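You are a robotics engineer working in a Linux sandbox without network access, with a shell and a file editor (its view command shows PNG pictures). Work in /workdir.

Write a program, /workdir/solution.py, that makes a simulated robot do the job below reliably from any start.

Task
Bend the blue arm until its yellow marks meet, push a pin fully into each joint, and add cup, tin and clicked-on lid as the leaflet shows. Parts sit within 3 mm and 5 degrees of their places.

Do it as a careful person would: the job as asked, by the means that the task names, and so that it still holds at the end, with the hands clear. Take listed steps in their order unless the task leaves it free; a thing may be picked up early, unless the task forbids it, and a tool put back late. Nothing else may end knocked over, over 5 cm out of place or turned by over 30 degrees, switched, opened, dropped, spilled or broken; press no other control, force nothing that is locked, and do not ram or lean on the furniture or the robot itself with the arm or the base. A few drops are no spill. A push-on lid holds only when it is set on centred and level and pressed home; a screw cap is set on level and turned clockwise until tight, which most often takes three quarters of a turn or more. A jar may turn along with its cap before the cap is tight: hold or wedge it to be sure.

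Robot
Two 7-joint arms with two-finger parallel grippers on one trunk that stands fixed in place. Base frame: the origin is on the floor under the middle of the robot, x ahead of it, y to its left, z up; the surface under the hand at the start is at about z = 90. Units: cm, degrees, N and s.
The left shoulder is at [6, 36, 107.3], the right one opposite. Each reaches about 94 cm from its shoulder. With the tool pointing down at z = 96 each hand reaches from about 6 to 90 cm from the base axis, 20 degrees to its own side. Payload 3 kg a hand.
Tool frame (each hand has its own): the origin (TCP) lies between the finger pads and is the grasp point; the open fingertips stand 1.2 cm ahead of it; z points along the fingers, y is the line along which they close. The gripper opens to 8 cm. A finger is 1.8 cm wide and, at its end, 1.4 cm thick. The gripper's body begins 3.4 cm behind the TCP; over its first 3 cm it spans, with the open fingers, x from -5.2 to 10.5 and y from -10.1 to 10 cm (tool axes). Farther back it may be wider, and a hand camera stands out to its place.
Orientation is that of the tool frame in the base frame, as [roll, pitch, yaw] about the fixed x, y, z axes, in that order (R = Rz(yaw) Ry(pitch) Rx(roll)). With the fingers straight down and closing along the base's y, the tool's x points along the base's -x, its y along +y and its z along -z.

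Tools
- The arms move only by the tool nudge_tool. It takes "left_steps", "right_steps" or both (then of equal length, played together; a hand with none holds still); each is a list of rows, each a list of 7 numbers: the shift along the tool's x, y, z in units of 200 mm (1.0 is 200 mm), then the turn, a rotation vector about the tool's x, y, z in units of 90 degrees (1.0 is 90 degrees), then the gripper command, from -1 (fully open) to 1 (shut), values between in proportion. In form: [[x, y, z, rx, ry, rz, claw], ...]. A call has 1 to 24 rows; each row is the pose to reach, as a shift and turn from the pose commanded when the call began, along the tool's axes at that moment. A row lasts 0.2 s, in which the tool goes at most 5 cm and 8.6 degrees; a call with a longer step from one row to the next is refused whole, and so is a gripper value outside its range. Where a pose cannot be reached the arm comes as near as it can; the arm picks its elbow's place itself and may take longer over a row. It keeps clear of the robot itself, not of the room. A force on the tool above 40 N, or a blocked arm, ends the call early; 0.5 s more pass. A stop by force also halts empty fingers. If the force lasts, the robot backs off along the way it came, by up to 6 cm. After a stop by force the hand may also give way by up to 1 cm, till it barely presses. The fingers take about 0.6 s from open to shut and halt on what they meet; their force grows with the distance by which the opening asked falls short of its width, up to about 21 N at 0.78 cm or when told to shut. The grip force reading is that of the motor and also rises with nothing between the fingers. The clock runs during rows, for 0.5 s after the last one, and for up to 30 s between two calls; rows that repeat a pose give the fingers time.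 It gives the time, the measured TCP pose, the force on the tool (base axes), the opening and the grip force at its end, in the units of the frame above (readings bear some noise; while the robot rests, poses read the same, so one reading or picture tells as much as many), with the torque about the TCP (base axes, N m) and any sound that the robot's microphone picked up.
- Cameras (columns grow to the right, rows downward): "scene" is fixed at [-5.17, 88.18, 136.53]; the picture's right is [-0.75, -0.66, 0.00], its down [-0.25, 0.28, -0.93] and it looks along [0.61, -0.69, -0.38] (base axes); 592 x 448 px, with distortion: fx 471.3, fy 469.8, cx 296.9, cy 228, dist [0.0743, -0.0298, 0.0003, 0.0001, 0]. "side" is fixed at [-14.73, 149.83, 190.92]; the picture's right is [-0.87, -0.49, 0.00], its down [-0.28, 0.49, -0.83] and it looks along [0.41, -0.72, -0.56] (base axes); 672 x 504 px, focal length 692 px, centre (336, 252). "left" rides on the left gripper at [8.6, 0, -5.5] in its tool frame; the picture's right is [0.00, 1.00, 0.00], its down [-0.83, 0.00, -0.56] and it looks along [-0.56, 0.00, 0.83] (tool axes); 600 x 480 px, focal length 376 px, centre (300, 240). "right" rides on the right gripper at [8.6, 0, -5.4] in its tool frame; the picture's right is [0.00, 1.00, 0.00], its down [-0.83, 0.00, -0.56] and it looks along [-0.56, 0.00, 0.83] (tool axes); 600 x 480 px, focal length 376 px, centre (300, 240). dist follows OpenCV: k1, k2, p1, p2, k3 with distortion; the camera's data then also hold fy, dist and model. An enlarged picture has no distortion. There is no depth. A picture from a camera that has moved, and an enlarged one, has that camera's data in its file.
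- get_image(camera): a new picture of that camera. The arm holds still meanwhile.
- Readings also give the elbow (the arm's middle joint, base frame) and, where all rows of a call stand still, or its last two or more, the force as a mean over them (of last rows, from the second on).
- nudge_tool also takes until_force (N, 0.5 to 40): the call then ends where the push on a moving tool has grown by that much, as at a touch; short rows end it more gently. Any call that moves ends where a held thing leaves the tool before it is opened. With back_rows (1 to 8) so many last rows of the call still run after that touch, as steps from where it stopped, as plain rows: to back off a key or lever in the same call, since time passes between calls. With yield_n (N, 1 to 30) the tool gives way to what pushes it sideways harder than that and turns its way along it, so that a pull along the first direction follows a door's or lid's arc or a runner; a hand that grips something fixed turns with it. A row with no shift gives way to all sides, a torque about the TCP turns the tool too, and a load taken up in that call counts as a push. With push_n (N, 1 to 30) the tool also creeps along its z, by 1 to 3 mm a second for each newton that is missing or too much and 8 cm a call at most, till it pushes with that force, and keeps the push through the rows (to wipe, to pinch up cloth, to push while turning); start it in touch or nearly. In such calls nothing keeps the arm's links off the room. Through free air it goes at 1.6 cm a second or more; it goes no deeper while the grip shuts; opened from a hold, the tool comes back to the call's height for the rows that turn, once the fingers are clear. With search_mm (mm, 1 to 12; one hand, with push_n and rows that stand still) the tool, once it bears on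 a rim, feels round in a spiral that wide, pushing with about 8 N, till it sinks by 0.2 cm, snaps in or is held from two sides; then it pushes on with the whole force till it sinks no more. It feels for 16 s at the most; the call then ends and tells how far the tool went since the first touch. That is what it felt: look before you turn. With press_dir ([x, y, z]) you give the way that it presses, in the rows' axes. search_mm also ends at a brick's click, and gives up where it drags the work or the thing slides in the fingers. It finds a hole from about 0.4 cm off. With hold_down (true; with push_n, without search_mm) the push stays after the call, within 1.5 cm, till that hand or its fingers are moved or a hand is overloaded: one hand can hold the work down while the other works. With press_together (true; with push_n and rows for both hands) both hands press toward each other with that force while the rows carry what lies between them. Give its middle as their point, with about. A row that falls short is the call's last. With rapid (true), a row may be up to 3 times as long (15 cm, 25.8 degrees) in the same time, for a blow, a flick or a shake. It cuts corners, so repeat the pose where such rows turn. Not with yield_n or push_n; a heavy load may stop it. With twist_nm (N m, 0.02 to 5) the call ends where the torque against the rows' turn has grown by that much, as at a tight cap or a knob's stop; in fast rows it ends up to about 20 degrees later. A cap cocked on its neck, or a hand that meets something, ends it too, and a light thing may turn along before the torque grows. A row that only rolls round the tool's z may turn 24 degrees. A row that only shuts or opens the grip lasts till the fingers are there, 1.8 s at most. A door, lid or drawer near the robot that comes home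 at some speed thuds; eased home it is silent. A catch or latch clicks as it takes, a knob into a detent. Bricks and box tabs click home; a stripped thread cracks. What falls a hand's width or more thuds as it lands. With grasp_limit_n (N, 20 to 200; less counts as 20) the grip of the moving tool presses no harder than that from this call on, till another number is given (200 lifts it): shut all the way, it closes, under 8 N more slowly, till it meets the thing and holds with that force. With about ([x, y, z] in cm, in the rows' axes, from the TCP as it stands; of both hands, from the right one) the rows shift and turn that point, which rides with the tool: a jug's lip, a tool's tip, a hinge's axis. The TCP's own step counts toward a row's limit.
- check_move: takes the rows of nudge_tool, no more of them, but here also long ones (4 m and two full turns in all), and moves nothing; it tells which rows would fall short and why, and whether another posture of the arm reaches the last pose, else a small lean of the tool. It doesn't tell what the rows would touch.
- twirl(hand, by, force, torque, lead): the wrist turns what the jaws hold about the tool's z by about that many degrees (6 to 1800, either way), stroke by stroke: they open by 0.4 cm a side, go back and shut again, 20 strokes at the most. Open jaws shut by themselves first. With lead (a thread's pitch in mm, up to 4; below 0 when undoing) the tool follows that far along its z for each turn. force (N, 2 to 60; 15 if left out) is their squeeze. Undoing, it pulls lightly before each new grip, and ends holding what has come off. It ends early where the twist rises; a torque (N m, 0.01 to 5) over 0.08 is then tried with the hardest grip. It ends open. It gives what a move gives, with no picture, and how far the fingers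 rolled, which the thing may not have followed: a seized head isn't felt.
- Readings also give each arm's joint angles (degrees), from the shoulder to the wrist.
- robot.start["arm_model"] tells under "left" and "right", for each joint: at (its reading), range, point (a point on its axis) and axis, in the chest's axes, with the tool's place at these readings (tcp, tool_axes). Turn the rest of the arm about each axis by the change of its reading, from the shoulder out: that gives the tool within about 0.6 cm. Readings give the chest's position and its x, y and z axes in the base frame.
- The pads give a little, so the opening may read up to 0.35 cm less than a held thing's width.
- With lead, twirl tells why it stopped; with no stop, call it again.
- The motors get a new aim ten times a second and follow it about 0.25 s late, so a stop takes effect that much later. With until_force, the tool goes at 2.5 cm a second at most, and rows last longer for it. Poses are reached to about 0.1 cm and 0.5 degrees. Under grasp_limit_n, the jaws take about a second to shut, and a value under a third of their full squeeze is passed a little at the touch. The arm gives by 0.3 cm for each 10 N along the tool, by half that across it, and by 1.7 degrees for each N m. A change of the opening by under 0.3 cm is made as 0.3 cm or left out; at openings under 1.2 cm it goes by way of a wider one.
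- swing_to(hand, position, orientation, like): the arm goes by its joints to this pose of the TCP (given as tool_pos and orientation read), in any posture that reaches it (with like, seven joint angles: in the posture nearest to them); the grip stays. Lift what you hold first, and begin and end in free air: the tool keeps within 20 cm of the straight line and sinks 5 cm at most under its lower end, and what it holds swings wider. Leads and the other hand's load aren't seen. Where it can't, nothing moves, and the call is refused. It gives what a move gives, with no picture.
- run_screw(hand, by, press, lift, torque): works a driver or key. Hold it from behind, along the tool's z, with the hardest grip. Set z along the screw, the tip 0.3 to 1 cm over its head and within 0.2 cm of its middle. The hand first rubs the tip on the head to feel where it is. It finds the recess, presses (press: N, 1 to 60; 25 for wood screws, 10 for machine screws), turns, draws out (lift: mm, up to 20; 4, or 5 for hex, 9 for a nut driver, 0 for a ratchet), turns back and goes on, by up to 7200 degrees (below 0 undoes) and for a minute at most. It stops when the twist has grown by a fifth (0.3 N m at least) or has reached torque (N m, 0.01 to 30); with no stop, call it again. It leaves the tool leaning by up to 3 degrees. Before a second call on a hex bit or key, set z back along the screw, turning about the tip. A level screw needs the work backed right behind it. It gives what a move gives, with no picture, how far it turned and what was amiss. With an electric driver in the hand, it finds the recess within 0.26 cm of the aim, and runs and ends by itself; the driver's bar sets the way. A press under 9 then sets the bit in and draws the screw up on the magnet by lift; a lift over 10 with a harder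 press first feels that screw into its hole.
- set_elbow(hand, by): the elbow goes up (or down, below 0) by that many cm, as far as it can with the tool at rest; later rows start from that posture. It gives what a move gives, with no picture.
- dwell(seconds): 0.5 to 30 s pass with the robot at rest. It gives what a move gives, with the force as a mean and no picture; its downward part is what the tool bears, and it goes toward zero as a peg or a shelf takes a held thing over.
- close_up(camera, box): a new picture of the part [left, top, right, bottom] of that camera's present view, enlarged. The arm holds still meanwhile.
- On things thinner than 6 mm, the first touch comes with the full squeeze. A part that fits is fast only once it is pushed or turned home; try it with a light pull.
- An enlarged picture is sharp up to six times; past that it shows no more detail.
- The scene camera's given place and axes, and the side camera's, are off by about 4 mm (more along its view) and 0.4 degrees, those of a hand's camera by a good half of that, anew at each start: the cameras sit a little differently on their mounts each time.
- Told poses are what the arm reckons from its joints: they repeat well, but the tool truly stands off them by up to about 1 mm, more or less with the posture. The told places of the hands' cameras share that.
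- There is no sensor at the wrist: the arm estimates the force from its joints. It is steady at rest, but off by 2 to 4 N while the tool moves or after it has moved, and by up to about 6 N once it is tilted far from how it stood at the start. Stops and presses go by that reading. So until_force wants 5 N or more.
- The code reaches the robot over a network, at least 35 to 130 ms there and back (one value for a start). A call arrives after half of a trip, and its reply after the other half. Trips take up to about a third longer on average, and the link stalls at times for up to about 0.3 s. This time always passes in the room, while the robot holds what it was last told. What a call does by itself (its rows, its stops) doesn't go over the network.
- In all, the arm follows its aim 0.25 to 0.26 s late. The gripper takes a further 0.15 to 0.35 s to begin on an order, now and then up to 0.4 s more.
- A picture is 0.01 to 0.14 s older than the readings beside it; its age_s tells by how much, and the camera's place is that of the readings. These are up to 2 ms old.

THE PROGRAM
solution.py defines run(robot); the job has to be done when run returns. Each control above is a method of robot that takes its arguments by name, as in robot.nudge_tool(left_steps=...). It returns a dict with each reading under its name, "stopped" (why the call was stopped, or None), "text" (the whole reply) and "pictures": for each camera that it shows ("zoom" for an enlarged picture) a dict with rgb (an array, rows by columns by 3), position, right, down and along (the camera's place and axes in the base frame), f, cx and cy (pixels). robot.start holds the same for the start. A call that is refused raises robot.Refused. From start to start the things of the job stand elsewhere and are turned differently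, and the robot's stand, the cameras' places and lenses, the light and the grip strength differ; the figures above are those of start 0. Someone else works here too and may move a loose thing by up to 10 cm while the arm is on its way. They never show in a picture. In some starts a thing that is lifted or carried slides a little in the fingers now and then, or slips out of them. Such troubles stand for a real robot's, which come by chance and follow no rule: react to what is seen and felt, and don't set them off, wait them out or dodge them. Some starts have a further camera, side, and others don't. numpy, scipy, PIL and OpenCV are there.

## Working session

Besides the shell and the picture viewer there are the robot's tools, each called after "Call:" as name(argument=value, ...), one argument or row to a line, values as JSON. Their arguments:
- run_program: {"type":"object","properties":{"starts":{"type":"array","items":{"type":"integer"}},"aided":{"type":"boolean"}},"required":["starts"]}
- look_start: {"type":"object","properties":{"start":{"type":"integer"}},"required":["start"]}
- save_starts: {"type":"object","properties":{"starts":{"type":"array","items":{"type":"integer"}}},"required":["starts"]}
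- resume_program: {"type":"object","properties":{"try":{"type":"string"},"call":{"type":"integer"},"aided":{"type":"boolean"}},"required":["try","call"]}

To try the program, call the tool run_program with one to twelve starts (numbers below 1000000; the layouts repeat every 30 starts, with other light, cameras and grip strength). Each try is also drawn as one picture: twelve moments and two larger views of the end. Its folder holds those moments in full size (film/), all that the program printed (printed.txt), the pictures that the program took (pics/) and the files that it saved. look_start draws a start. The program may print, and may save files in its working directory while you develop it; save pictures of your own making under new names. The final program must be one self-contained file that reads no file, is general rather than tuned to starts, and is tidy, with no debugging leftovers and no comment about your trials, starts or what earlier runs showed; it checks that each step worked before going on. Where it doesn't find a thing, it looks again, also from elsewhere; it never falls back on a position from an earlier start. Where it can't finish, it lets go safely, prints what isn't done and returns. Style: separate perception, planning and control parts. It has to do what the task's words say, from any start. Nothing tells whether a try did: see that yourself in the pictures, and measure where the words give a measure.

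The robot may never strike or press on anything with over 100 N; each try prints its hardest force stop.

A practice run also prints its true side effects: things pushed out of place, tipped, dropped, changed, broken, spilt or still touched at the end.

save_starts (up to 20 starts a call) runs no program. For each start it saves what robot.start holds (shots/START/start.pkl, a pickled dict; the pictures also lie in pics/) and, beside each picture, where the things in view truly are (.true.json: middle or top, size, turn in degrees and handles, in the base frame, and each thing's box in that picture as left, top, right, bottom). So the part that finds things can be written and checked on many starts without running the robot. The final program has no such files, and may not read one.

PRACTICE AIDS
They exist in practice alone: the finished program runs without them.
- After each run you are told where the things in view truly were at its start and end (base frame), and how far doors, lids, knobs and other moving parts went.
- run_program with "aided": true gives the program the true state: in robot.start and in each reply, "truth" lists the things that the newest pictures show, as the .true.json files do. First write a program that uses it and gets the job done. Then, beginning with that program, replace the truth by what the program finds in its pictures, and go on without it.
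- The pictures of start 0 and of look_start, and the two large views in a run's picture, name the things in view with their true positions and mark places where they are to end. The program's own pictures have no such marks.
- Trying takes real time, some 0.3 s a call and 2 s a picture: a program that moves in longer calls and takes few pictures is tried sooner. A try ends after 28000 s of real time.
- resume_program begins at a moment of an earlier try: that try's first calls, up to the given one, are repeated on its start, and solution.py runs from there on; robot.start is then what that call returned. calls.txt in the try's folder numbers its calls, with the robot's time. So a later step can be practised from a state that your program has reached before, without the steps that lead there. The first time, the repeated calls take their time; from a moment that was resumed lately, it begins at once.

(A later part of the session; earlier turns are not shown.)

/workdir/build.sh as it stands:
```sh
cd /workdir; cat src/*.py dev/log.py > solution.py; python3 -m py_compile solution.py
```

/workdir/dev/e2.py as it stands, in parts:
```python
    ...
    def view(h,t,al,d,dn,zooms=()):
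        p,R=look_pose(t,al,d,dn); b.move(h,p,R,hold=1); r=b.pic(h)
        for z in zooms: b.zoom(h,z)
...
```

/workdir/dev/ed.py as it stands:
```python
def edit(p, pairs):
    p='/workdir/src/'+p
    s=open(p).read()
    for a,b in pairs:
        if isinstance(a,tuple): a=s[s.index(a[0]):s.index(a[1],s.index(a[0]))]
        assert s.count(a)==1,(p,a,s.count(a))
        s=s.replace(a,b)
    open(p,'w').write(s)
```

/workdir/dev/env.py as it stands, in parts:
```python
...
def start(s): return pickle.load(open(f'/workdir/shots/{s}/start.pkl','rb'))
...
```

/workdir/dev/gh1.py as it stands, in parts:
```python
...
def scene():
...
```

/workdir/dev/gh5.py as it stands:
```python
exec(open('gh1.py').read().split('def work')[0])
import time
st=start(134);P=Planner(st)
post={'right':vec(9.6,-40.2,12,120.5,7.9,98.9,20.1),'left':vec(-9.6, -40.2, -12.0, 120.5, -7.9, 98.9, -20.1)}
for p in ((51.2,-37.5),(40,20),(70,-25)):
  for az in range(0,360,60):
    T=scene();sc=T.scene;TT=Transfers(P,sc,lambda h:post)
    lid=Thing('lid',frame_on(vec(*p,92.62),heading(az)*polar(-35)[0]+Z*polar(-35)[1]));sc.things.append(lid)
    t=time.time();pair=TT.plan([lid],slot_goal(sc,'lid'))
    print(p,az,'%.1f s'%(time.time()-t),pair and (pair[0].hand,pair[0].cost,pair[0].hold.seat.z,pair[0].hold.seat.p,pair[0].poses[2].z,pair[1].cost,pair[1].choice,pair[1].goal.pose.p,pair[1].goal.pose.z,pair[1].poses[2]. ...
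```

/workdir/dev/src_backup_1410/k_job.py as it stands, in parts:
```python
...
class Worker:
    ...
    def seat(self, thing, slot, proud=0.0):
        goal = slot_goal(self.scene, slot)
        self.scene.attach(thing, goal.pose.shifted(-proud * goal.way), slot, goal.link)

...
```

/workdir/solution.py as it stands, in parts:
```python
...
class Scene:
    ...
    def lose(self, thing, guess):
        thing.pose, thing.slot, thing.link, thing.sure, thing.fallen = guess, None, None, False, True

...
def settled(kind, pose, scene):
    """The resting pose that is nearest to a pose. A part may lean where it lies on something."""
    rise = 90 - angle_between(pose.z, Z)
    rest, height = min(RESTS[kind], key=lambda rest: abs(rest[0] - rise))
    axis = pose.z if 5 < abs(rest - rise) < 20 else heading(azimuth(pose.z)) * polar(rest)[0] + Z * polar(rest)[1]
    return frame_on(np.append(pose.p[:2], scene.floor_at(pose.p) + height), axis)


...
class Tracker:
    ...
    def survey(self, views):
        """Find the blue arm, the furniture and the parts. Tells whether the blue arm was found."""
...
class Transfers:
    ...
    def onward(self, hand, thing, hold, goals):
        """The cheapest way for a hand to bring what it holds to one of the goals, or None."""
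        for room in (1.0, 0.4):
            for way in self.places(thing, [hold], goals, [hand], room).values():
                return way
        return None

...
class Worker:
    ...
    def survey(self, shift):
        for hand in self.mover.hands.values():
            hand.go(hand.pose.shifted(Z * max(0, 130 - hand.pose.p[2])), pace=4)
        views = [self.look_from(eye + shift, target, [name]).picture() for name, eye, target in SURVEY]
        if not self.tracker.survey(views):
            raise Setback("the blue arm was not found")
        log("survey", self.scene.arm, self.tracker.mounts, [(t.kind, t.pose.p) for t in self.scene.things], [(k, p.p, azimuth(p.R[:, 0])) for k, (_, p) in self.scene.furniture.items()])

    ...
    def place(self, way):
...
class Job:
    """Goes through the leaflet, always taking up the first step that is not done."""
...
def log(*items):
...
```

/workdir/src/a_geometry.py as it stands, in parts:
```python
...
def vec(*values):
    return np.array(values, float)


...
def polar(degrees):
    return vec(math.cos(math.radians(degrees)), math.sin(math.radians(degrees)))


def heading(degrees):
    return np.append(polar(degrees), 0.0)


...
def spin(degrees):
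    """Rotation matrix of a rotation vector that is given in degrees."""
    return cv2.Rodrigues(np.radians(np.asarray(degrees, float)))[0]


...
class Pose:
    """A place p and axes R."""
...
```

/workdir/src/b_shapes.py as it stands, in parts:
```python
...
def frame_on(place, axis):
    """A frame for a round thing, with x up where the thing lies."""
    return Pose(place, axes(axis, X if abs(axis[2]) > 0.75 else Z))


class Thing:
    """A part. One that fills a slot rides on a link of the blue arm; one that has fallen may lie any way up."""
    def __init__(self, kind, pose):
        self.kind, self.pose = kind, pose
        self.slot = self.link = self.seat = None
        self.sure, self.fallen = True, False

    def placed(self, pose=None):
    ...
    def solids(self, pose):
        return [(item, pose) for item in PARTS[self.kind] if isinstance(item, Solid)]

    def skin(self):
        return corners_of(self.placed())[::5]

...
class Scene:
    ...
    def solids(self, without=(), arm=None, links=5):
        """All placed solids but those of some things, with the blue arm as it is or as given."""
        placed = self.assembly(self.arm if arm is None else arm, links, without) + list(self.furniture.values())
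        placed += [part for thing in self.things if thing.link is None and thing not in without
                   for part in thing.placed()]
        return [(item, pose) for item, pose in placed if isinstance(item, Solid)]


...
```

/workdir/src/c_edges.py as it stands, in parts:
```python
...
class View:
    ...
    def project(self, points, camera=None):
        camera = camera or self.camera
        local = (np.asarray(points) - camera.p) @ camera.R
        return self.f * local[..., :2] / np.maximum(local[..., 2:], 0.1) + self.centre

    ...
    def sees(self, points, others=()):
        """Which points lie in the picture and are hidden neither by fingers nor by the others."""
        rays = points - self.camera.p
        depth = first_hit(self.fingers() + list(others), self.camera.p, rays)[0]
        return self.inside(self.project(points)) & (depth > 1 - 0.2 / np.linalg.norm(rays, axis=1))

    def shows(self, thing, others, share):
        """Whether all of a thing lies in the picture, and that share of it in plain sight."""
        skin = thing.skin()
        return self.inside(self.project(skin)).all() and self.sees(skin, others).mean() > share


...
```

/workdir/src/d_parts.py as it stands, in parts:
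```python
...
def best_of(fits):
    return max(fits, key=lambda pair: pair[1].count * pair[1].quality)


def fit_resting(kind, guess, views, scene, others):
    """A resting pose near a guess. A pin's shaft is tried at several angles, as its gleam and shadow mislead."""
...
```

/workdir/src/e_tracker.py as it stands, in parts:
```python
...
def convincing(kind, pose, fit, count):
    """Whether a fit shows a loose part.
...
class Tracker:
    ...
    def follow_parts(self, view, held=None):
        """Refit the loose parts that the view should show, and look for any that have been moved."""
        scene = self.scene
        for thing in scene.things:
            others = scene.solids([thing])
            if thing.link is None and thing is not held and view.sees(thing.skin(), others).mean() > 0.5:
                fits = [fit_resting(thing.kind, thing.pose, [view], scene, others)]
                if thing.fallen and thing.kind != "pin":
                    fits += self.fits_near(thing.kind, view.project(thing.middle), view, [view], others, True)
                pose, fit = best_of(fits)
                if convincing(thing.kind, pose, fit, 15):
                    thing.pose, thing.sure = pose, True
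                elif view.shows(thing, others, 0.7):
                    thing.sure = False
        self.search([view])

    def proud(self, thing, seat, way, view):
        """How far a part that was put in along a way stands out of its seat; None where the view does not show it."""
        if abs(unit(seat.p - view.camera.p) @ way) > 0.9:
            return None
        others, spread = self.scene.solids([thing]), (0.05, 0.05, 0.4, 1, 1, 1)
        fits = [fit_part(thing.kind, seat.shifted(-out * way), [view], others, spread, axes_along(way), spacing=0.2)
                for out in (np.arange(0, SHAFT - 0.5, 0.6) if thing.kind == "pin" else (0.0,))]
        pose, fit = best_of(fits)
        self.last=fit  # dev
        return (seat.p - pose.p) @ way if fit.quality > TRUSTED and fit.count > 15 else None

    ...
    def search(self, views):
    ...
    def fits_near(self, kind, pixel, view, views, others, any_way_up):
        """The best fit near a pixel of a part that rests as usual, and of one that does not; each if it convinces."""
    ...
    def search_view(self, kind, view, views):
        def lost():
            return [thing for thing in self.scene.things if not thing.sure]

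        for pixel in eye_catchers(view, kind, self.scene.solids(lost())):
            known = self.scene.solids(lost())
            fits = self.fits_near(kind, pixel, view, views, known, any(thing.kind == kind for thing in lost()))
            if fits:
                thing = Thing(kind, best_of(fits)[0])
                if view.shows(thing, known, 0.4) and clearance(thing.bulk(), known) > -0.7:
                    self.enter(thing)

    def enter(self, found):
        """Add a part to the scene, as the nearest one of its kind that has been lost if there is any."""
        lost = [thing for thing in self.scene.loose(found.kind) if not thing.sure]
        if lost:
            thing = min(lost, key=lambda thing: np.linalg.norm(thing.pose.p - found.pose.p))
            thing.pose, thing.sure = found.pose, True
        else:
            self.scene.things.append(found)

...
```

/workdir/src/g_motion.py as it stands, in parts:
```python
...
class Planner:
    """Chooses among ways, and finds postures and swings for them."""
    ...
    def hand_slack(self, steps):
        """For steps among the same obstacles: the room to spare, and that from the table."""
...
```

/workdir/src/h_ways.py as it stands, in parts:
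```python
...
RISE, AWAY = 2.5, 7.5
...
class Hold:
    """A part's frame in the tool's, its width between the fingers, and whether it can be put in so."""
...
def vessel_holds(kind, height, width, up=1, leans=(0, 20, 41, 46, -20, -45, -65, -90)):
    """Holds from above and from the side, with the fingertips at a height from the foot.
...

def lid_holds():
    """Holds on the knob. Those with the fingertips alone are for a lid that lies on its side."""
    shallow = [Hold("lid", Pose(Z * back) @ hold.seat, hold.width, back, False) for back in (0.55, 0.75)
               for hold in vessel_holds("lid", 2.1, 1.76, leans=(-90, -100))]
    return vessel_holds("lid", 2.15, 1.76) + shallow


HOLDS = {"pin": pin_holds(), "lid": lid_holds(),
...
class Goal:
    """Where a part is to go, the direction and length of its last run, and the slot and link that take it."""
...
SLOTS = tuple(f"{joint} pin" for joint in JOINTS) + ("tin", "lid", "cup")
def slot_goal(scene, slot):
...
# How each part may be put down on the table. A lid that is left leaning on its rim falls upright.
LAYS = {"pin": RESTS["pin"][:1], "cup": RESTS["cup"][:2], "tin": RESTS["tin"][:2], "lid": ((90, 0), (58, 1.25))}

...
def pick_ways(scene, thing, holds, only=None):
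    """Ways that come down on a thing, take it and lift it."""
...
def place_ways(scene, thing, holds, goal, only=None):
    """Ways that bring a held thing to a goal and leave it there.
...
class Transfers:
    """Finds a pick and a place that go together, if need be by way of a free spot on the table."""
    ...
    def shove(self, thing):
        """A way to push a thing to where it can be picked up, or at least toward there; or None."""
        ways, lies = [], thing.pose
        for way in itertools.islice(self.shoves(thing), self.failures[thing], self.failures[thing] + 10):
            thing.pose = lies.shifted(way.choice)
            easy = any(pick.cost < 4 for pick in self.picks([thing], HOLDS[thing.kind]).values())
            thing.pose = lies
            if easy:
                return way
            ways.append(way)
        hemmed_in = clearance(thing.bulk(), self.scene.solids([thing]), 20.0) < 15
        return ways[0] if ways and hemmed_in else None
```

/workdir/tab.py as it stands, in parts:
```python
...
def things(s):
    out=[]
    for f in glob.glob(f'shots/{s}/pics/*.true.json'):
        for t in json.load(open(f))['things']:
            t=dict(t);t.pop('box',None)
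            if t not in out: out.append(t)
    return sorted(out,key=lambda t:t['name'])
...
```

```bash
cd /workdir/dev; python3 - <<'E'
from ed import edit
edit('b_shapes.py',[("        self.sure, self.fallen = True, False\n","        self.sure, self.fallen, self.sightings = True, False, []\n")])
edit('e_tracker.py',[
(("        for thing in scene.things:\n            others = scene.solids([thing])","        self.search([view])"),
'''        for thing in scene.things:
            others = scene.solids([thing])
            if thing is held or not thing.sure:
                thing.sightings = []
            if thing.link is None and thing is not held and view.sees(thing.skin(), others).mean() > 0.5:
                guess = self.way_up(thing, view, others) if thing.fallen and thing.kind != "pin" else thing.pose
                pose, fit = fit_resting(thing.kind, guess, [view], scene, others)
                if convincing(thing.kind, pose, fit, 15):
                    thing.pose, thing.sure = pose, True
                elif view.shows(thing, others, 0.7):
                    thing.sure = False
'''),
("    def proud(",'''    def way_up(self, thing, view, others):
        """The resting pose of a fallen vessel that agrees best with its latest views; one alone may mislead."""
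        thing.sightings = thing.sightings[-3:] + [view]
        fits = self.fits_near(thing.kind, view.project(thing.middle), view, thing.sightings, others, True)
        return best_of([fit_resting(thing.kind, thing.pose, thing.sightings, self.scene, others)] + fits)[0]

    def proud('''),
("                    self.enter(thing)\n","                    self.enter(thing, view)\n"),
("    def enter(self, found):","    def enter(self, found, view):"),
("thing.pose, thing.sure = found.pose, True","thing.pose, thing.sure, thing.sightings = found.pose, True, [view]"),
])
E
cat > gh6.py <<'E'
exec(open('gh1.py').read().split('def work')[0])
st=start(134);P=Planner(st)
post={'right':vec(9.6,-40.2,12,120.5,7.9,98.9,20.1),'left':vec(-9.6, -40.2, -12.0, 120.5, -7.9, 98.9, -20.1)}
T=scene();sc=T.scene;TT=Transfers(P,sc,lambda h:post)
lid=Thing('lid',frame_on(vec(51,-40,92.62),heading(180)*polar(-35)[0]+Z*polar(-35)[1]));sc.things.append(lid)
for back in (.4,.55,.7):
 for h in vessel_holds("lid", 2.1, 1.76, leans=(70,75,80,85,90)):
  hold=Hold("lid", Pose(Z * back) @ h.seat, h.width, back, False)
  for roll in (0,180):
    ways=pick_ways(sc,lid,[hold],(roll,0))
    if ways:
        out=[]
        for tilt in (30,35,40,45):
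            g=Goal(frame_on(vec(45,-40,90+2.35*polar(tilt)[1]),spin(Y*tilt)@Z),-Z,RISE)
            out.append(max([P.hand_slack([w.steps[2]])[0][0] for w in place_ways(sc,lid,[hold],g) if w.choice[1:]==(0,0)]))
        print(back,hold.seat.z,hold.seat.p,roll,[np.round(np.ravel(P.hand_slack([s])),2) for s in ways[0].steps[1:4]],np.array(out))
E
python3 gh6.py | sed 's/array//g;s/np.float64//g'
```

```text
0.4 [-0.94  0.   -0.34] [3.01 0.   1.5 ] 0 [([-0.47,  2.17]), ([-1.35, -0.33]), ([-0.47,  2.15])] [1.05 1.91 2.28 2.43]
0.4 [-0.97  0.   -0.26] [3.05 0.   1.22] 0 [([-0.38,  2.19]), ([-1.39, -0.31]), ([-0.38,  2.15])] [0.06 1.03 1.86 2.3 ]
0.4 [-0.98  0.   -0.17] [3.05 0.   0.94] 0 [([-0.07,  2.22]), ([-1.17, -0.28]), ([-0.07,  2.15])] [-0.96  0.04  0.99  1.78]
0.4 [-1.    0.   -0.09] [3.03 0.   0.67] 0 [([-0.35,  2.27]), ([-1.43, -0.23]), ([-0.35,  2.15])] [-1.97 -0.98 -0.    0.92]
0.4 [-1.  0. -0.] [2.98 0.   0.4 ] 0 [([-0.11,  2.32]), ([-1.65, -0.18]), ([-0.11,  2.15])] [-2.95 -1.99 -1.02 -0.07]
0.55 [-0.94  0.   -0.34] [3.01 0.   1.65] 0 [([-0.37,  2.25]), ([-1.24, -0.25]), ([-0.37,  2.15])] [1.17 2.03 2.41 2.56]
0.55 [-0.97  0.   -0.26] [3.05 0.   1.37] 0 [([-0.28,  2.29]), ([-1.29, -0.21]), ([-0.28,  2.15])] [0.17 1.15 1.98 2.36]
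0.55 [-0.98  0.   -0.17] [3.05 0.   1.09] 0 [([0.02, 2.33]), ([-1.07, -0.17]), ([0.02, 2.15])] [-0.86  0.15  1.1   1.9 ]
0.55 [-1.    0.   -0.09] [3.03 0.   0.82] 0 [([-0.27,  2.38]), ([-1.36, -0.12]), ([-0.27,  2.15])] [-1.88 -0.88  0.1   1.  ]
0.55 [-1.  0. -0.] [2.98 0.   0.55] 0 [([0.02, 2.44]), ([-1.52, -0.06]), ([0.02, 2.15])] [-2.88 -1.9  -0.93  0.03]
0.7 [-0.94  0.   -0.34] [3.01 0.   1.8 ] 0 [([-0.26,  2.34]), ([-1.14, -0.16]), ([-0.26,  2.15])] [1.28 2.15 2.53 2.7 ]
0.7 [-0.97  0.   -0.26] [3.05 0.   1.52] 0 [([-0.18,  2.38]), ([-1.2 , -0.12]), ([-0.18,  2.15])] [0.28 1.26 2.1  2.43]
0.7 [-0.98  0.   -0.17] [3.05 0.   1.24] 0 [([0.11, 2.44]), ([-0.96, -0.06]), ([0.11, 2.15])] [-0.77  0.26  1.22  2.02]
0.7 [-1.    0.   -0.09] [3.03 0.   0.97] 0 [([-0.19,  2.5 ]), ([-1.29, -0.  ]), ([-0.19,  2.15])] [-1.79 -0.79  0.21  1.08]
0.7 [-1.  0. -0.] [2.98 0.   0.7 ] 0 [([0.14, 2.57]), ([-1.4 ,  0.07]), ([0.14, 2.15])] [-2.8  -1.81 -0.83  0.14]
```

```bash
cd /workdir/dev; sed -i "s/^lid=Thing/sc.things.pop();lid=Thing/; s/in (.4,.55,.7)/in (.7,.85)/; s/leans=(70,75,80,85,90)/leans=(70,75,80,85,90,-90,-100,-110)/" gh6.py; python3 gh6.py | sed 's/array//g;s/np.float64//g'
```

```text
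0.7 [-0.94  0.   -0.34] [3.01 0.   1.8 ] 0 [([1.71, 2.34]), ([-0.79, -0.16]), ([1.71, 2.15])] [1.32 2.35 3.34 4.  ]
0.7 [-0.97  0.   -0.26] [3.05 0.   1.52] 0 [([1.4 , 2.38]), ([-0.12, -0.12]), ([2.38, 2.15])] [0.28 1.3  2.3  3.26]
0.7 [-0.98  0.   -0.17] [3.05 0.   1.24] 0 [([0.96, 2.44]), ([ 0.56, -0.06]), ([3.06, 2.15])] [-0.77  0.26  1.26  2.23]
0.7 [-1.    0.   -0.09] [3.03 0.   0.97] 0 [([0.5, 2.5]), ([ 0.81, -0.  ]), ([3.73, 2.15])] [-1.79 -0.79  0.21  1.18]
0.7 [-1.  0. -0.] [2.98 0.   0.7 ] 0 [([0.32, 2.57]), ([0.34, 0.07]), ([4.  , 2.15])] [-2.8  -1.81 -0.83  0.14]
0.7 [ 1.  0. -0.] [-2.98  0.    0.7 ] 180 [([0.32, 2.57]), ([-0.71,  0.07]), ([1.79, 2.15])] [1.55 2.22 2.87 3.48]
0.7 [0.98 0.   0.17] [-2.8   0.    0.21] 180 [([-0.4 ,  2.72]), ([-0.38,  0.22]), ([3.84, 2.15])] [0.2  0.85 1.48 2.1 ]
0.7 [0.94 0.   0.34] [-2.54  0.   -0.23] 180 [([-0.31,  2.86]), ([-1.87,  0.36]), ([4.  , 2.15])] [-1.09 -0.47  0.14  0.74]
0.85 [-0.94  0.   -0.34] [3.01 0.   1.95] 0 [([1.8 , 2.43]), ([-0.7 , -0.07]), ([1.8 , 2.15])] [1.44 2.47 3.47 4.  ]
0.85 [-0.97  0.   -0.26] [3.05 0.   1.67] 0 [([1.5 , 2.48]), ([-0.02, -0.02]), ([2.48, 2.15])] [0.38 1.42 2.43 3.39]
0.85 [-0.98  0.   -0.17] [3.05 0.   1.39] 0 [([1.05, 2.54]), ([0.66, 0.04]), ([3.16, 2.15])] [-0.67  0.36  1.37  2.35]
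0.85 [-1.    0.   -0.09] [3.03 0.   1.12] 0 [([0.58, 2.61]), ([0.89, 0.11]), ([3.84, 2.15])] [-1.71 -0.69  0.32  1.3 ]
0.85 [-1.  0. -0.] [2.98 0.   0.85] 0 [([0.32, 2.69]), ([0.41, 0.19]), ([4.  , 2.15])] [-2.73 -1.73 -0.74  0.24]
0.85 [ 1.  0. -0.] [-2.98  0.    0.85] 180 [([0.32, 2.69]), ([-0.59,  0.19]), ([1.91, 2.15])] [1.62 2.31 2.96 3.59]
0.85 [0.98 0.   0.17] [-2.8   0.    0.36] 180 [([-0.36,  2.86]), ([-0.33,  0.36]), ([3.98, 2.15])] [0.25 0.91 1.56 2.19]
0.85 [0.94 0.   0.34] [-2.54  0.   -0.08] 180 [([-0.26,  3.  ]), ([-1.82,  0.5 ]), ([4.  , 2.15])] [-1.06 -0.43  0.19  0.8 ]
```

```bash
cd /workdir/dev; python3 - <<'E'
from ed import edit
edit('h_ways.py',[(("def lid_holds():","HOLDS = "),'''def lid_holds():
    """Holds on the knob. The one with the fingertips alone is for a lid that lies on its side."""
    across, = vessel_holds("lid", 2.1, 1.76, leans=(85,))
    return vessel_holds("lid", 2.15, 1.76) + [Hold("lid", Pose(0.8 * Z) @ across.seat, across.width, 0.5, False)]


'''),("(58, 1.25)","(48, 1.57)")])
E
python3 gh5.py | sed 's/array//g;s/np.float64//g' | cut -c1-230
```

```text
(51.2, -37.5) 0 23.8 s ('right', (2.286498426480151), ([-1.  ,  0.  , -0.09]), ([3.03, 0.  , 1.07]), ([-0.64,  0.  , -0.77]), (8.628306659286348), (0, 0, 0.25), ([ 45.85, -45.85,  91.57]), ([-0.47,  0.47,  0.74]), ([-0.48,  0.48, 
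(51.2, -37.5) 60 0.8 s None
(51.2, -37.5) 120 0.8 s None
(51.2, -37.5) 180 0.7 s None
(51.2, -37.5) 240 21.6 s ('right', (2.532461620238229), ([-1.  ,  0.  , -0.09]), ([3.03, 0.  , 1.07]), ([ 0.32,  0.56, -0.77]), (8.567628978907385), (0, 0, 0.25), ([ 45.  , -46.2 ,  91.57]), ([0.  , 0.67, 0.74]), ([ 0.  ,  0.68, -
(51.2, -37.5) 300 22.3 s ('right', (2.2619163713108645), ([-1.  ,  0.  , -0.09]), ([3.03, 0.  , 1.07]), ([-0.32,  0.56, -0.77]), (8.52576248999353), (0, 0, 0.25), ([ 45.  , -46.2 ,  91.57]), ([0.  , 0.67, 0.74]), ([ 0.  ,  0.68, -
(40, 20) 0 0.8 s None
(40, 20) 60 0.7 s None
(40, 20) 120 25.3 s ('right', (3.826710194977169), ([-1.  ,  0.  , -0.09]), ([3.03, 0.  , 1.07]), ([ 0.32, -0.56, -0.77]), (8.283388960210482), (0, 0, 0.25), ([39.  , 19.8 , 91.57]), ([0.  , 0.67, 0.74]), ([ 0.  ,  0.68, -0.73]))
(40, 20) 180 24.8 s ('right', (2.5880636722262267), ([-1.  ,  0.  , -0.09]), ([3.03, 0.  , 1.07]), ([ 0.64, -0.  , -0.77]), (8.343756849245983), (0, 0, 0.25), ([39.  , 19.8 , 91.57]), ([0.  , 0.67, 0.74]), ([ 0.  ,  0.68, -0.73]))
(40, 20) 240 24.6 s ('left', (2.6315594280775874), ([-1.  ,  0.  , -0.09]), ([3.03, 0.  , 1.07]), ([ 0.32,  0.56, -0.77]), (8.398564609418369), (0, 0, 0.25), ([39.  , 19.8 , 91.57]), ([0.  , 0.67, 0.74]), ([ 0.  ,  0.68, -0.73]))
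(40, 20) 300 0.8 s None
(70, -25) 0 0.8 s None
(70, -25) 60 0.7 s None
(70, -25) 120 0.8 s None
(70, -25) 180 0.8 s None
(70, -25) 240 22.2 s ('right', (2.4644430223757348), ([-1.  ,  0.  , -0.09]), ([3.03, 0.  , 1.07]), ([ 0.32,  0.56, -0.77]), (8.978534701722669), (0, 0, 0.25), ([ 45.  , -46.2 ,  91.57]), ([0.  , 0.67, 0.74]), ([ 0.  ,  0.68, -0.7
(70, -25) 300 21.9 s ('right', (2.41491375267831), ([-1.  ,  0.  , -0.09]), ([3.03, 0.  , 1.07]), ([-0.32,  0.56, -0.77]), (8.983981460609229), (0, 0, 0.25), ([ 45.  , -46.2 ,  91.57]), ([0.  , 0.67, 0.74]), ([ 0.  ,  0.68, -0.73]
```

```bash
cd /workdir/dev; cat sl.sh; cat log.py; cat s_cup2.py; sed -n 262,275p ../runs/039_start14/calls.txt; grep -c . ../runs/039_start14/calls.txt; ls ../runs | tail -12; cat ../runs/047*/solution.py | tail -30
```

```text
#!/bin/sh
# short log
for d in "$@"; do echo "== $d"; grep -v "^  from\|^   open\|^  rider\|^  look\|^  turned\|HEARD (heard: click\|^  held\|^  seen\|^  grip\|^  lid\|^survey" $d/log.txt | sed -E 's/\[(-?[0-9]+ ){6}-?[0-9]+\] //; s/^(  in [A-Za-z]+ [-0-9.]+).*/\1/; s/^(  pressed [A-Za-z]+ [-0-9.]+).*/\1/; s/^(bend . [a-z]+).*/\1/' | cut -c1-100 | paste -sd' ' | sed 's/ pick/\npick/g; s/ shove /\nshove /g; s/  */ /g'; done


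def log(*items):
    def f(x):
        if isinstance(x, np.ndarray): return "[" + " ".join(f"{v:.2f}" if abs(x).max() < 130 and len(x) != 7 else f"{v:.0f}" for v in x) + "]"
        if isinstance(x, (float, np.floating)): return f"{x:.2f}"
        if isinstance(x, (list, tuple)): return "(" + " ".join(f(v) for v in x) + ")"
        return str(x)
    with open("log.txt", "a") as out: out.write(" ".join(f(x) for x in items) + "\n")


def truth(readings, thing, tool):
    best = None
    for t in readings.get("truth") or []:
        if t["name"].endswith(thing.kind):
            c = np.array(t["centre"], float)
            if np.linalg.norm(c - thing.middle) < 6:
                R = spin(Z * t["yaw"]) @ spin(X * t["tilt"])
                best = (tool.inverse()(c), t["yaw"], t["tilt"], "model mid", tool.inverse()(thing.pose(Z * {"pin": 1.8, "tin": 3.5, "lid": 1.7, "cup": 2.6}[thing.kind])))
    return best


def truth_arm(readings):
    T = {t["name"]: t.get("now") for t in readings.get("truth") or []}
    return [T.get("blue " + k, "-") for k in ("turret", "upper arm", "forearm", "wrist")] if T else ""


CUP_RING[:2] += (0.25, 0.3)
262 574.5 s get_image
263 582.4 s swing_to
264 585.7 s swing_to
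265 587.5 s nudge_tool
266 587.5 s get_image
267 591.4 s swing_to
268 591.4 s get_image
269 603.2 s swing_to
270 603.3 s get_image
271 616.8 s swing_to
272 616.9 s get_image
273 620.7 s swing_to
274 620.8 s get_image
275 623.7 s swing_to
462
039_start46
039_start47
039_start61
040_start45
041_start45
042_start45
042_start47
043_start45
044_start47
045_start47
046_start47
047_start45
    best = None
    for t in readings.get("truth") or []:
        if t["name"].endswith(thing.kind):
            c = np.array(t["centre"], float)
            if np.linalg.norm(c - thing.middle) < 6:
                R = spin(Z * t["yaw"]) @ spin(X * t["tilt"])
                best = (tool.inverse()(c), t["yaw"], t["tilt"], "model mid", tool.inverse()(thing.pose(Z * {"pin": 1.8, "tin": 3.5, "lid": 1.7, "cup": 2.6}[thing.kind])))
    return best


def truth_arm(readings):
    T = {t["name"]: t.get("now") for t in readings.get("truth") or []}
    return [T.get("blue " + k, "-") for k in ("turret", "upper arm", "forearm", "wrist")] if T else ""

def run(robot):
    np.set_printoptions(linewidth=200, suppress=True, precision=0)
    ch = Planner(robot.start).chains["right"]
    a = np.array(robot.start["right_joint angles"])
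    G = [vec(55,55,26,59,-92,102,-66), vec(51.6,57,32.5,58.5,-97.7,104.7,-65.8), vec(48.3,59.1,39.9,58.7,-103.6,107.6,-66.3)] if a[0] > 0 else \
        [vec(-71,-46,118,101,-37,70,-65), vec(-62,-38,112,116,-52,55,-60), vec(-69,-50,114,102,-32,68,-68), vec(-59,-43,107,116,-46,51,-63)]
    def go(q):
        T = ch.tool(q); t0 = robot.dwell(seconds=0.5)["t"]
        r = robot.swing_to(hand="right", position=T.p.tolist(), orientation=euler_of(T.R), like=q.tolist())
        return np.array(r["right_joint angles"]), r["t"] - t0, r["stopped"]
    for k, g in enumerate(G * 3):
        c, t, stopped = go(g)
        print(g, c, "%.1f s, extra %.2f" % (t, t - abs(c - a).max() / 45), bool(stopped))
        if stopped: return
        for s in (0.75, 0.5, 0.25, 0): 
            if go(a + s * (g - a))[2]: return print("stopped on the way back")
```

```bash
cd /workdir/dev; sed -n 235,241p ../runs/039_start14/calls.txt; python3 - <<'E'
from ed import edit
edit('h_ways.py',[("""        \"\"\"A way to push a thing to where it can be picked up, or at least toward there; or None.\"\"\"""",
"""        \"\"\"A way to push a thing to where it can be picked up, or at least toward there; or None.

        A lid that lies on its side rolls round when it is pushed, which may bring its knob within reach.
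        \"\"\""""),
("return ways[0] if ways and hemmed_in else None","return ways[0] if ways and (hemmed_in or thing.fallen) else None")])
E
cat > s_lid.py <<'E'

def run(robot):
    job = Job(robot); w = job.worker
    w.survey(np.zeros(3))
    job.scene.things = [t for t in job.scene.things if t.kind == "cup"]
    for slot in SLOTS[:5]:
        t = Thing(slot.split()[-1], slot_goal(job.scene, slot).pose); job.scene.things.append(t); w.seat(t, slot)
    lid = Thing("lid", Pose((45, -35, 90))); job.scene.things.append(lid); job.scene.lose(lid, lid.pose)
    job.run()
E
cd ..; sh build.sh; cat dev/s_lid.py >> solution.py
```

```text
235 514.0 s close_up
236 520.8 s swing_to
237 520.9 s get_image
238 521.4 s close_up
239 529.8 s nudge_tool
240 529.9 s get_image
241 531.4 s nudge_tool
```

```bash
cd /workdir; n=$(grep close_up runs/039_start14/calls.txt | tail -1 | cut -d' ' -f1); sed -n "$((n-3)),$((n+6))p" runs/039_start14/calls.txt
```

```text
255 562.6 s nudge_tool
256 565.6 s nudge_tool
257 565.6 s get_image
258 566.1 s close_up
259 570.7 s swing_to
260 572.7 s swing_to
261 574.5 s nudge_tool
262 574.5 s get_image
263 582.4 s swing_to
264 585.7 s swing_to
```

Call:
resume_program(
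  try="039_start14",
  call=261,
  aided=true,
)

```text
start 14: the program ran to its end; ended at 868 s after 156 calls; force stops 0; side effects: none; picture: runs/048_start14/film.png
truly, at the start (base frame, cm): red locking pin middle [41.0, 10.8, 90.8], turned 128.0 degrees; red locking pin middle [41.6, 4.4, 90.8], turned -120.0 degrees; red locking pin middle [48.6, 32.5, 90.8], turned -167.0 degrees; red locking pin middle [71.5, -7.6, 90.8], turned -140.0 degrees; small shaker tin middle [50.3, -47.5, 93.5], turned 75.0 degrees; small orange cup middle [47.6, -30.0, 92.6], turned 158.0 degrees; small shaker lid middle [41.8, -38.3, 91.7], turned -115.0 degrees; blue wrist middle [70.9, -20.6, 105.1], turned to 45.0 degrees (shut -45.0, open 75.0); blue forearm middle [69.1, -12.6, 108.7], turned to -60.0 degrees (shut -90.0, open 15.0); blue upper arm middle [60.6, -2.6, 105.8], turned to 30.0 degrees (shut -30.0, open 45.0); blue turret middle [59.0, 3.8, 96.9], turned to 30.0 degrees (shut -45.0, open 60.0); pin holder middle [55.0, 26.0, 92.0], turned -90.0 degrees; leaflet middle [87.9, 22.4, 103.3], turned -93.0 degrees
truly, at the end (base frame, cm): red locking pin middle [57.1, -1.8, 118.2], turned -97.0 degrees; red locking pin middle [55.6, 8.2, 94.1], turned 56.0 degrees; red locking pin middle [57.1, 3.8, 102.4], turned -90.0 degrees; red locking pin middle [57.1, -10.3, 106.8], turned -90.0 degrees; small shaker tin middle [57.3, -17.0, 104.9], turned 130.0 degrees; small orange cup middle [52.7, -10.0, 93.4], turned 159.0 degrees; small shaker lid middle [57.3, -17.1, 109.3], turned -89.0 degrees
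truly, parts that move: blue wrist turns from -45 (shut) to 75 (open) degrees: 45 at the start, -0.7 to 45 on the way, -0.1 at the end; blue forearm turns from -90 (shut) to 15 (open) degrees: -60 at the start, -60 to 4.5 on the way, 0.2 at the end; blue upper arm turns from -30 (shut) to 45 (open) degrees: 30 at the start, -0.3 to 30 on the way, 0.3 at the end; blue turret turns from -45 (shut) to 60 (open) degrees: 30 at the start, -0.4 to 30.3 on the way, -0 at the end
Done.
```

```bash
cd /workdir; sh dev/sl.sh runs/048_start14; grep -v "^  from\|swing" runs/048_start14/log.txt | head -40 | cut -c1-220; grep -c swing runs/048_start14/log.txt;  grep swing runs/048_start14/log.txt | awk '{for(i=1;i<=NF;i++) if($i=="off") printf "%d ", $(i+1)}'
```

```text
== runs/048_start14
 swing right [-7 -29 -2 110 1 107 -11] [-7 -29 -2 110 1 107 -11] off 0.50 580.30 swing right [0 -16 24 97 15 100 21] [4 -15 21 97 14 100 22] off 3.72 583.40 swing right [-7 1 10 78 28 104 -9] [-4 2 6 77 28 105 -9] off 3.54 585.30 swing right [-9 -40 -13 121 -8 99 -20] [-9 -40 -12 121 -8 99 -20] off 0.20 588.30 swing left [7 -27 -3 107 -6 101 6] [6 -27 -2 107 -5 101 6] off 0.64 589.60 swing left [18 -12 10 94 -1 103 30] [16 -12 11 94 -1 102 30] off 1.69 591.70 swing left [-1 0 9 77 9 111 6] [8 0 -1 77 10 111 6] off 9.42 595.90 swing left [-18 13 7 59 20 119 -17] [-15 13 2 59 21 119 -18] off 4.14 597.40 swing left [-16 -6 1 82 13 114 -19] [-15 -6 1 82 13 114 -19] off 0.50 599.10 swing left [-16 -24 -0 105 5 108 -20] [-16 -24 0 106 5 108 -20] off 0.26 600.50 swing left [-4 -41 -15 120 -10 99 -17] [-5 -41 -15 120 -10 99 -18] off 0.51 631.90 swing right [-4 -26 3 127 1 94 -1] [-3 -26 2 127 1 94 -1] off 1.34 633.30 swing right [34 -42 -30 136 -25 86 -10] [34 -42 -30 136 -25 86 -10] off 0.27 639.00 swing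 right [70 -59 -62 146 -51 78 -20] [68 -55 -61 147 -48 75 -22] off 3.64 640.80 
pick lid [44.90 -36.43 90.00] right 0.85 [-0.00 -0.00 -1.00] 1.76 (240 0) swing right [100 -19 -53 106 -37 87 -30] [94 -17 -50 106 -35 86 -31] off 5.44 663.60 swing right [112 -23 -79 102 -23 83 -38] [110 -21 -79 102 -21 83 -40] off 2.36 665.90 place lid 3.21 (255 0 0.30) [57.66 -17.09 107.46] in - -0.01 [-1.10 1.00 0.00] [57.61 -16.91 107.45] HEARD (heard: snap) swing right [93 -33 -58 122 -23 68 -2] [90 -30 -56 122 -20 67 -4] off 3.38 695.30 swing right [77 -45 -38 141 -26 53 35] [76 -45 -38 141 -26 53 35] off 0.56 697.00 swing right [34 -43 -25 131 -17 76 8] [34 -43 -25 131 -17 76 8] off 0.19 702.60 swing right [-9 -40 -13 121 -8 99 -20] [-9 -40 -13 120 -8 99 -20] off 0.24 704.50 swing left [-1 -21 -2 122 33 83 22] [-0 -21 -3 122 32 83 23] off 0.98 706.30 swing left [2 -1 11 124 75 67 62] [7 -1 5 124 75 67 63] off 5.67 708.10 bend 1 left swing left [1 -20 -5 123 35 85 20] [1 -20 -5 123 35 85 20] off 0.19 724.20 swing left [-4 -41 -15 120 -10 99 -17] [-4 -41 -15 120 -10 100 -18] off 0.31 726.00 swing right [7 -37 19 141 29 54 -4] [8 -37 19 141 28 54 -4] off 0.74 727.90 swing right [1 -19 15 129 46 64 33] [2 -19 14 129 45 64 33] off 0.56 731.50 swing right [-6 -2 11 117 63 74 70] [-3 -2 8 117 63 74 70] off 2.91 733.20 bend 2 right swing right [3 -20 13 128 43 63 35] [3 -20 13 128 43 63 35] off 0.15 748.50 swing right [9 -37 18 141 28 54 -4] [9 -37 18 141 27 54 -4] off 0.55 750.20 swing right [-10 -22 16 127 41 77 19] [-9 -22 15 126 41 77 19] off 0.92 755.00 swing right [-29 -7 14 112 55 100 41] [-27 -7 12 112 55 100 42] off 2.04 756.30 swing right [-37 20 24 124 76 96 38] [-35 20 22 124 76 96 38] off 1.52 757.80 bend 3 right swing right [-21 -12 4 123 34 97 10] [-23 -12 6 123 34 97 10] off 1.70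 772.20 swing right [-9 -40 -13 121 -8 99 -20] [-9 -40 -12 120 -8 99 -20] off 0.24 774.70 swing left [9 -27 -9 111 -14 98 7] [10 -27 -9 111 -14 98 7] off 0.87 776.00 swing left [23 -14 -2 102 -18 97 31] [24 -14 -3 102 -18 97 31] off 0.58 778.10 swing left [37 0 4 93 -22 95 55] [31 0 10 92 -22 96 56] off 6.13 779.50 swing left [51 14 11 84 -25 94 80] [50 14 12 84 -26 94 80] off 1.04 780.80 swing left [54 21 9 88 -39 68 81] [52 21 12 88 -40 68 82] off 2.83 786.80 swing left [58 28 6 92 -52 42 83] [57 29 8 92 -54 42 83] off 2.05 788.20 
pick cup [47.53 -29.96 90.00] left 3.54 [-0.66 -0.00 -0.75] 5.00 (165 1) swing left [52 7 -3 131 -33 12 71] [50 7 -1 131 -34 12 71] off 2.55 807.10 swing left [49 9 -4 124 -62 21 84] [52 9 -8 124 -61 20 84] off 3.84 808.60 place cup 1.76 (165 1 0.00) [52.73 -9.99 90.73] in - 0.01 [1.30 0.00 -1.20] [52.66 -10.01 90.80] swing left [58 -22 -13 148 -36 10 99] [56 -22 -10 149 -32 10 96] off 3.90 825.80 swing left [43 -26 -13 141 -30 33 70] [45 -27 -15 141 -31 33 70] off 2.02 827.10 swing left [27 -31 -14 134 -23 55 41] [28 -31 -14 134 -24 55 41] off 0.39 828.60 swing left [11 -36 -15 127 -17 77 12] [10 -36 -14 128 -16 77 11] off 1.17 830.10 swing left [-4 -41 -15 120 -10 99 -17] [-5 -41 -15 120 -10 99 -18] off 0.41 831.50 swing right [1 -38 1 131 9 76 -11] [3 -38 0 131 8 76 -11] off 1.33 833.60 swing right [12 -36 15 141 26 53 -3] [13 -36 14 141 25 54 -2] off 1.26 834.90 swing right [8 -28 15 133 28 57 20] [7 -28 16 133 28 58 20] off 0.97 839.20 swing right [3 -19 16 125 31 62 43] [3 -20 17 126 32 62 43] off 0.53 840.50 swing right [-2 -11 17 118 35 66 66] [-1 -11 16 118 35 66 66] off 0.87 841.80 swing right [-7 -3 18 110 38 70 89] [-3 -3 15 110 38 70 89] off 3.36 843.10 bend 0 right swing right [1 -12 15 118 35 65 66] [-0 -12 16 118 36 65 66] off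 0.64 857.30 swing right [4 -20 16 126 32 61 43] [4 -20 16 126 32 61 43] off 0.47 858.60 swing right [7 -28 16 134 29 57 20] [8 -28 16 134 29 57 21] off 0.79 859.90 swing right [11 -36 17 141 26 53 -3] [12 -36 16 141 26 53 -2] off 0.66 861.20 swing right [1 -38 2 131 9 76 -11] [1 -38 2 131 9 76 -11] off 0.45 866.20 swing right [-9 -40 -13 121 -8 99 -20] [-9 -40 -12 121 -8 99 -20] off 0.42 867.50 
survey [58.58 3.41 90.00 -0.07 0.99 0.21 0.61 0.11] [0.04 0.07 0.13 -0.10 0.20 0.01 -0.10 -0.01 0.50 0.30 -0.16 0.21] ((cup [47.60 -30.01 90.00]) (lid [44.99 -36.44 90.00])) ((holder [55.00 26.00 90.00] 90.00) (leaflet [
  look False [58.58 3.41 90.00 -0.07 0.99 0.21 0.61 0.11] 9 - - - - - - - - - 37 () (- 0.20 0.40 0.10)
pick lid [44.90 -36.43 90.00] right [68 -55 -61 147 -48 75 -22] 0.85 [-0.00 -0.00 -1.00] 1.76 (240 0)
  look True [58.50 3.49 90.10 -0.12 1.06 0.25 0.63 0.08] 9 - - - - - - - - - 59 () (1.00 0.20 0.40 0.10)
  seen True [44.88 -36.21 90.00] [-0.00 -0.00 1.00]
   open True 0.22
  look False [58.50 3.49 90.10 -0.12 1.06 0.25 0.63 0.08] - - - - - - - - - - 0 () (1.00 0.20 0.40 0.10)
  seen True [44.94 -36.29 90.00] [-0.00 -0.00 1.00]
   open True 0.22
  grip 1.68 [-2.10 1.40 6.60]
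  look False [58.50 3.49 90.10 -0.12 1.06 0.25 0.63 0.08] 9 - - - - - - - - - 13 () (1.00 0.20 0.40 0.10)
  held 0.91 167 ([0.00 0.01 3.56] [0.02 -0.00 -1.00]) true ([0.11 -0.03 1.88] -113.00 0 model mid [0.00 0.00 1.65])
place lid [110 -21 -79 102 -21 83 -40] 3.21 (255 0 0.30) [57.66 -17.09 107.46]
  look True [58.55 3.54 89.98 -0.10 1.04 0.31 0.61 -0.00] 9 9 - - 6 - - - 8 7 301 () (1.00 0.20 0.40 0.10)
  held 0.95 175 ([0.01 -0.01 3.56] [0.02 -0.00 -1.00]) true ([0.08 -0.01 1.90] -98.00 1 model mid [0.04 0.01 1.86])
   open True 0.00
  look True [58.52 3.59 90.00 -0.08 1.04 0.33 0.60 -0.13] 9 9 - - 6 - - - - 8 254 () (1.00 0.20 0.40 0.10)
   open True 0.00
  in - -0.01 [-1.10 1.00 0.00] [57.61 -16.91 107.45]
  lid [57.57 -17.51 108.73] [0.50 -0.20 1.60] 
  lid [57.56 -17.52 108.60] [0.70 -0.50 3.20] 
  lid [57.59 -17.48 108.41] [0.80 -1.40 3.70] 
  lid [57.62 -17.45 108.24] [0.70 -3.20 4.80] 
  lid [57.59 -17.44 108.18] [-0.20 -4.30 5.90] 
  HEARD (heard: snap)
  lid [57.60 -17.47 108.03] [-1.10 -5.00 7.60] heard: snap
  look True [58.55 3.53 89.97 -0.09 0.03 4.02 4.09 4.39] 7 9 8 7 8 6 9 4 5 3 6 658 () (-0.40 4.10 3.90 3.60)
  rider turret pin 0.15 0.72 42
  rider shoulder pin -0.00 1.00 58
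  rider elbow pin 0.28 1.00 60
  rider wrist pin 0.16 1.00 60
  rider tin 0.12 0.86 72
  rider lid 0.01 0.82 163
bend 1 left [7 -1 5 124 75 67 63] 1.01 2
  look True [58.52 3.49 89.96 -0.09 -0.10 3.99 4.03 4.34] 8 5 7 8 - 6 5 - 8 - - 335 () (-0.40 4.10 3.90 3.60)
   open True 0.00
  HEARD (heard: click)
  turned -3.93 [-4.70 -6.50 -3.60] [0.02 0.09 0.22]
  look True [58.58 3.53 89.96 -0.09 0.11 0.24 3.69 4.07] 9 9 9 6 7 5 4 9 5 4 6 711 () (0.10 0.30 3.60 3.40)
  rider turret pin 0.09 0.84 49
59
0 3 3 0 0 1 9 4 0 0 0 1 0 3 5 2 3 0 0 0 0 5 0 0 0 0 2 0 0 0 2 1 1 0 0 0 6 1 2 2 2 3 3 2 0 1 0 1 1 0 0 0 3 0 0 0 0 0 0 
```

```bash
cd /workdir/dev; sed -i 's/\^  from\\|/^  from\\|^   swing\\|/' sl.sh; cat > s_lid.py <<'E'

def run(robot):
    job = Job(robot); w = job.worker
    w.survey(np.zeros(3))
    job.scene.things = [t for t in job.scene.things if t.kind == "cup"]
    for slot in SLOTS[:5]:
        t = Thing(slot.split()[-1], slot_goal(job.scene, slot).pose); job.scene.things.append(t); w.seat(t, slot)
    lid = Thing("lid", Pose((45, -35, 90))); job.scene.things.append(lid); job.scene.lose(lid, lid.pose)
    real, turns = job.deliver, [180, 90, -90]
    def deliver(goals):
        if not turns or not goals or not goals[0].slot: return real(goals)
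        az = turns.pop()
        axis = heading(az) * polar(-5)[0] + Z * polar(-5)[1]
        way = job.transfers.onward(w.carrier.name, w.held, w.hold, [Goal(frame_on(vec(x, y, z), axis), -Z, RISE) for x in (45, 55) for y in (-42, -48) for z in (95.5, 97)])
        log("TIPPING", az, way and way.goal.pose.p)
        if way is None: return deliver(goals)
        w.place(way); job.scene.lose(lid, settled("lid", lid.pose, job.scene)); job.attempts["lid"] = 0
    job.deliver = deliver
    job.run()
E
cd ..; sh build.sh; cat dev/s_lid.py >> solution.py
```

```text
(no output)
```

Call:
resume_program(
  try="039_start14",
  call=261,
  aided=true,
)

```text
start 14: the program ran to its end; ended at 950 s after 210 calls; force stops 0; side effects: none; picture: runs/049_start14/film.png
truly, at the start (base frame, cm): red locking pin middle [41.0, 10.8, 90.8], turned 128.0 degrees; red locking pin middle [41.6, 4.4, 90.8], turned -120.0 degrees; red locking pin middle [48.6, 32.5, 90.8], turned -167.0 degrees; red locking pin middle [71.5, -7.6, 90.8], turned -140.0 degrees; small shaker tin middle [50.3, -47.5, 93.5], turned 75.0 degrees; small orange cup middle [47.6, -30.0, 92.6], turned 158.0 degrees; small shaker lid middle [41.8, -38.3, 91.7], turned -115.0 degrees; blue wrist middle [70.9, -20.6, 105.1], turned to 45.0 degrees (shut -45.0, open 75.0); blue forearm middle [69.1, -12.6, 108.7], turned to -60.0 degrees (shut -90.0, open 15.0); blue upper arm middle [60.6, -2.6, 105.8], turned to 30.0 degrees (shut -30.0, open 45.0); blue turret middle [59.0, 3.8, 96.9], turned to 30.0 degrees (shut -45.0, open 60.0); pin holder middle [55.0, 26.0, 92.0], turned -90.0 degrees; leaflet middle [87.9, 22.4, 103.3], turned -93.0 degrees
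truly, at the end (base frame, cm): red locking pin middle [57.1, -1.8, 118.2], turned -97.0 degrees; red locking pin middle [55.6, 8.2, 94.1], turned 56.0 degrees; red locking pin middle [57.1, 3.8, 102.4], turned -90.0 degrees; red locking pin middle [57.1, -10.3, 106.7], turned -90.0 degrees; small shaker tin middle [57.3, -17.1, 104.8], turned 115.0 degrees; small orange cup middle [52.7, -10.0, 93.4], turned 53.0 degrees; small shaker lid middle [57.3, -17.1, 109.1], turned -106.0 degrees
truly, parts that move: blue wrist turns from -45 (shut) to 75 (open) degrees: 45 at the start, -0.1 to 45 on the way, 0 at the end; blue forearm turns from -90 (shut) to 15 (open) degrees: -60 at the start, -60 to 4.6 on the way, 0.4 at the end; blue upper arm turns from -30 (shut) to 45 (open) degrees: 30 at the start, 0.2 to 30 on the way, 0.4 at the end; blue turret turns from -45 (shut) to 60 (open) degrees: 30 at the start, -0.8 to 30 on the way, -0.2 at the end
Done.
```

```bash
cd /workdir; sh dev/sl.sh runs/049_start14; grep  "seen\|grip\|held" runs/049_start14/log.txt | head -40 | cut -c1-200
```

```text
== runs/049_start14
pick lid [44.93 -36.44 90.00] right 0.86 [-0.00 -0.00 -1.00] 1.76 (255 0) TIPPING -90 None TIPPING 90 None TIPPING 180 None place lid 3.09 (270 0 0.30) [57.69 -17.09 107.50] in - 0.01 [0.80 -0.20 -0.10] [57.62 -16.89 107.46] HEARD (heard: snap) bend 1 left bend 2 right bend 3 right bend 0 right bend 1 left
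pick cup [47.58 -29.83 90.00] right 3.84 [-0.66 -0.00 -0.75] 5.00 (285 1) place cup 2.23 (180 1 0.00) [52.79 -9.98 90.74] in - 0.03 [0.60 2.20 -2.60] [52.79 -9.96 90.80] bend 3 right
  seen True [44.96 -36.27 90.00] [-0.00 -0.00 1.00]
  seen True [44.93 -36.29 90.00] [-0.00 -0.00 1.00]
  grip 1.68 [0.20 -0.10 4.30]
  held 0.88 161 ([-0.07 -0.01 3.59] [0.02 0.00 -1.00]) true ([-0.00 -0.04 1.86] -113.00 0 model mid [0.00 0.00 1.65])
  held 0.90 181 ([-0.10 -0.03 4.06] [0.04 0.01 -1.00]) true ([-0.00 0.03 2.36] -98.00 0 model mid [-0.04 -0.00 1.89])
  seen True [47.56 -29.92 90.00] [0.00 0.00 1.00]
  seen True [47.57 -29.87 90.00] [-0.00 -0.00 1.00]
  grip 4.92 [0.30 -2.00 -1.50]
  held 1.00 170 ([2.95 -0.01 3.36] [-0.65 -0.00 -0.76]) true ([1.27 -0.01 1.32] 158.00 0 model mid [1.24 0.00 1.43])
  held 1.00 170 ([3.02 0.02 3.29] [-0.65 -0.00 -0.76]) true ([1.34 -0.03 1.21] 54.00 0 model mid [1.25 -0.01 1.40])
```

```bash
cd /workdir/dev; python3 - <<'E'
s=open('s_lid.py').read()
s=s.replace("polar(-5)","polar(18)").replace("for z in (95.5, 97)","for z in (94, 95.5, 97, 99)").replace("for x in (45, 55) for y in (-42, -48)","for x in (45, 60) for y in (-45, 42)")
s=s.replace("        if not turns or not goals","        if not turns and goals and goals[0].slot: raise SystemExit\n        if not turns or not goals").replace("    job.run()","    with contextlib.suppress(SystemExit): job.run()")
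open('s_lid.py','w').write(s)
E
cd ..; sh build.sh; cat dev/s_lid.py >> solution.py
```

```text
(no output)
```

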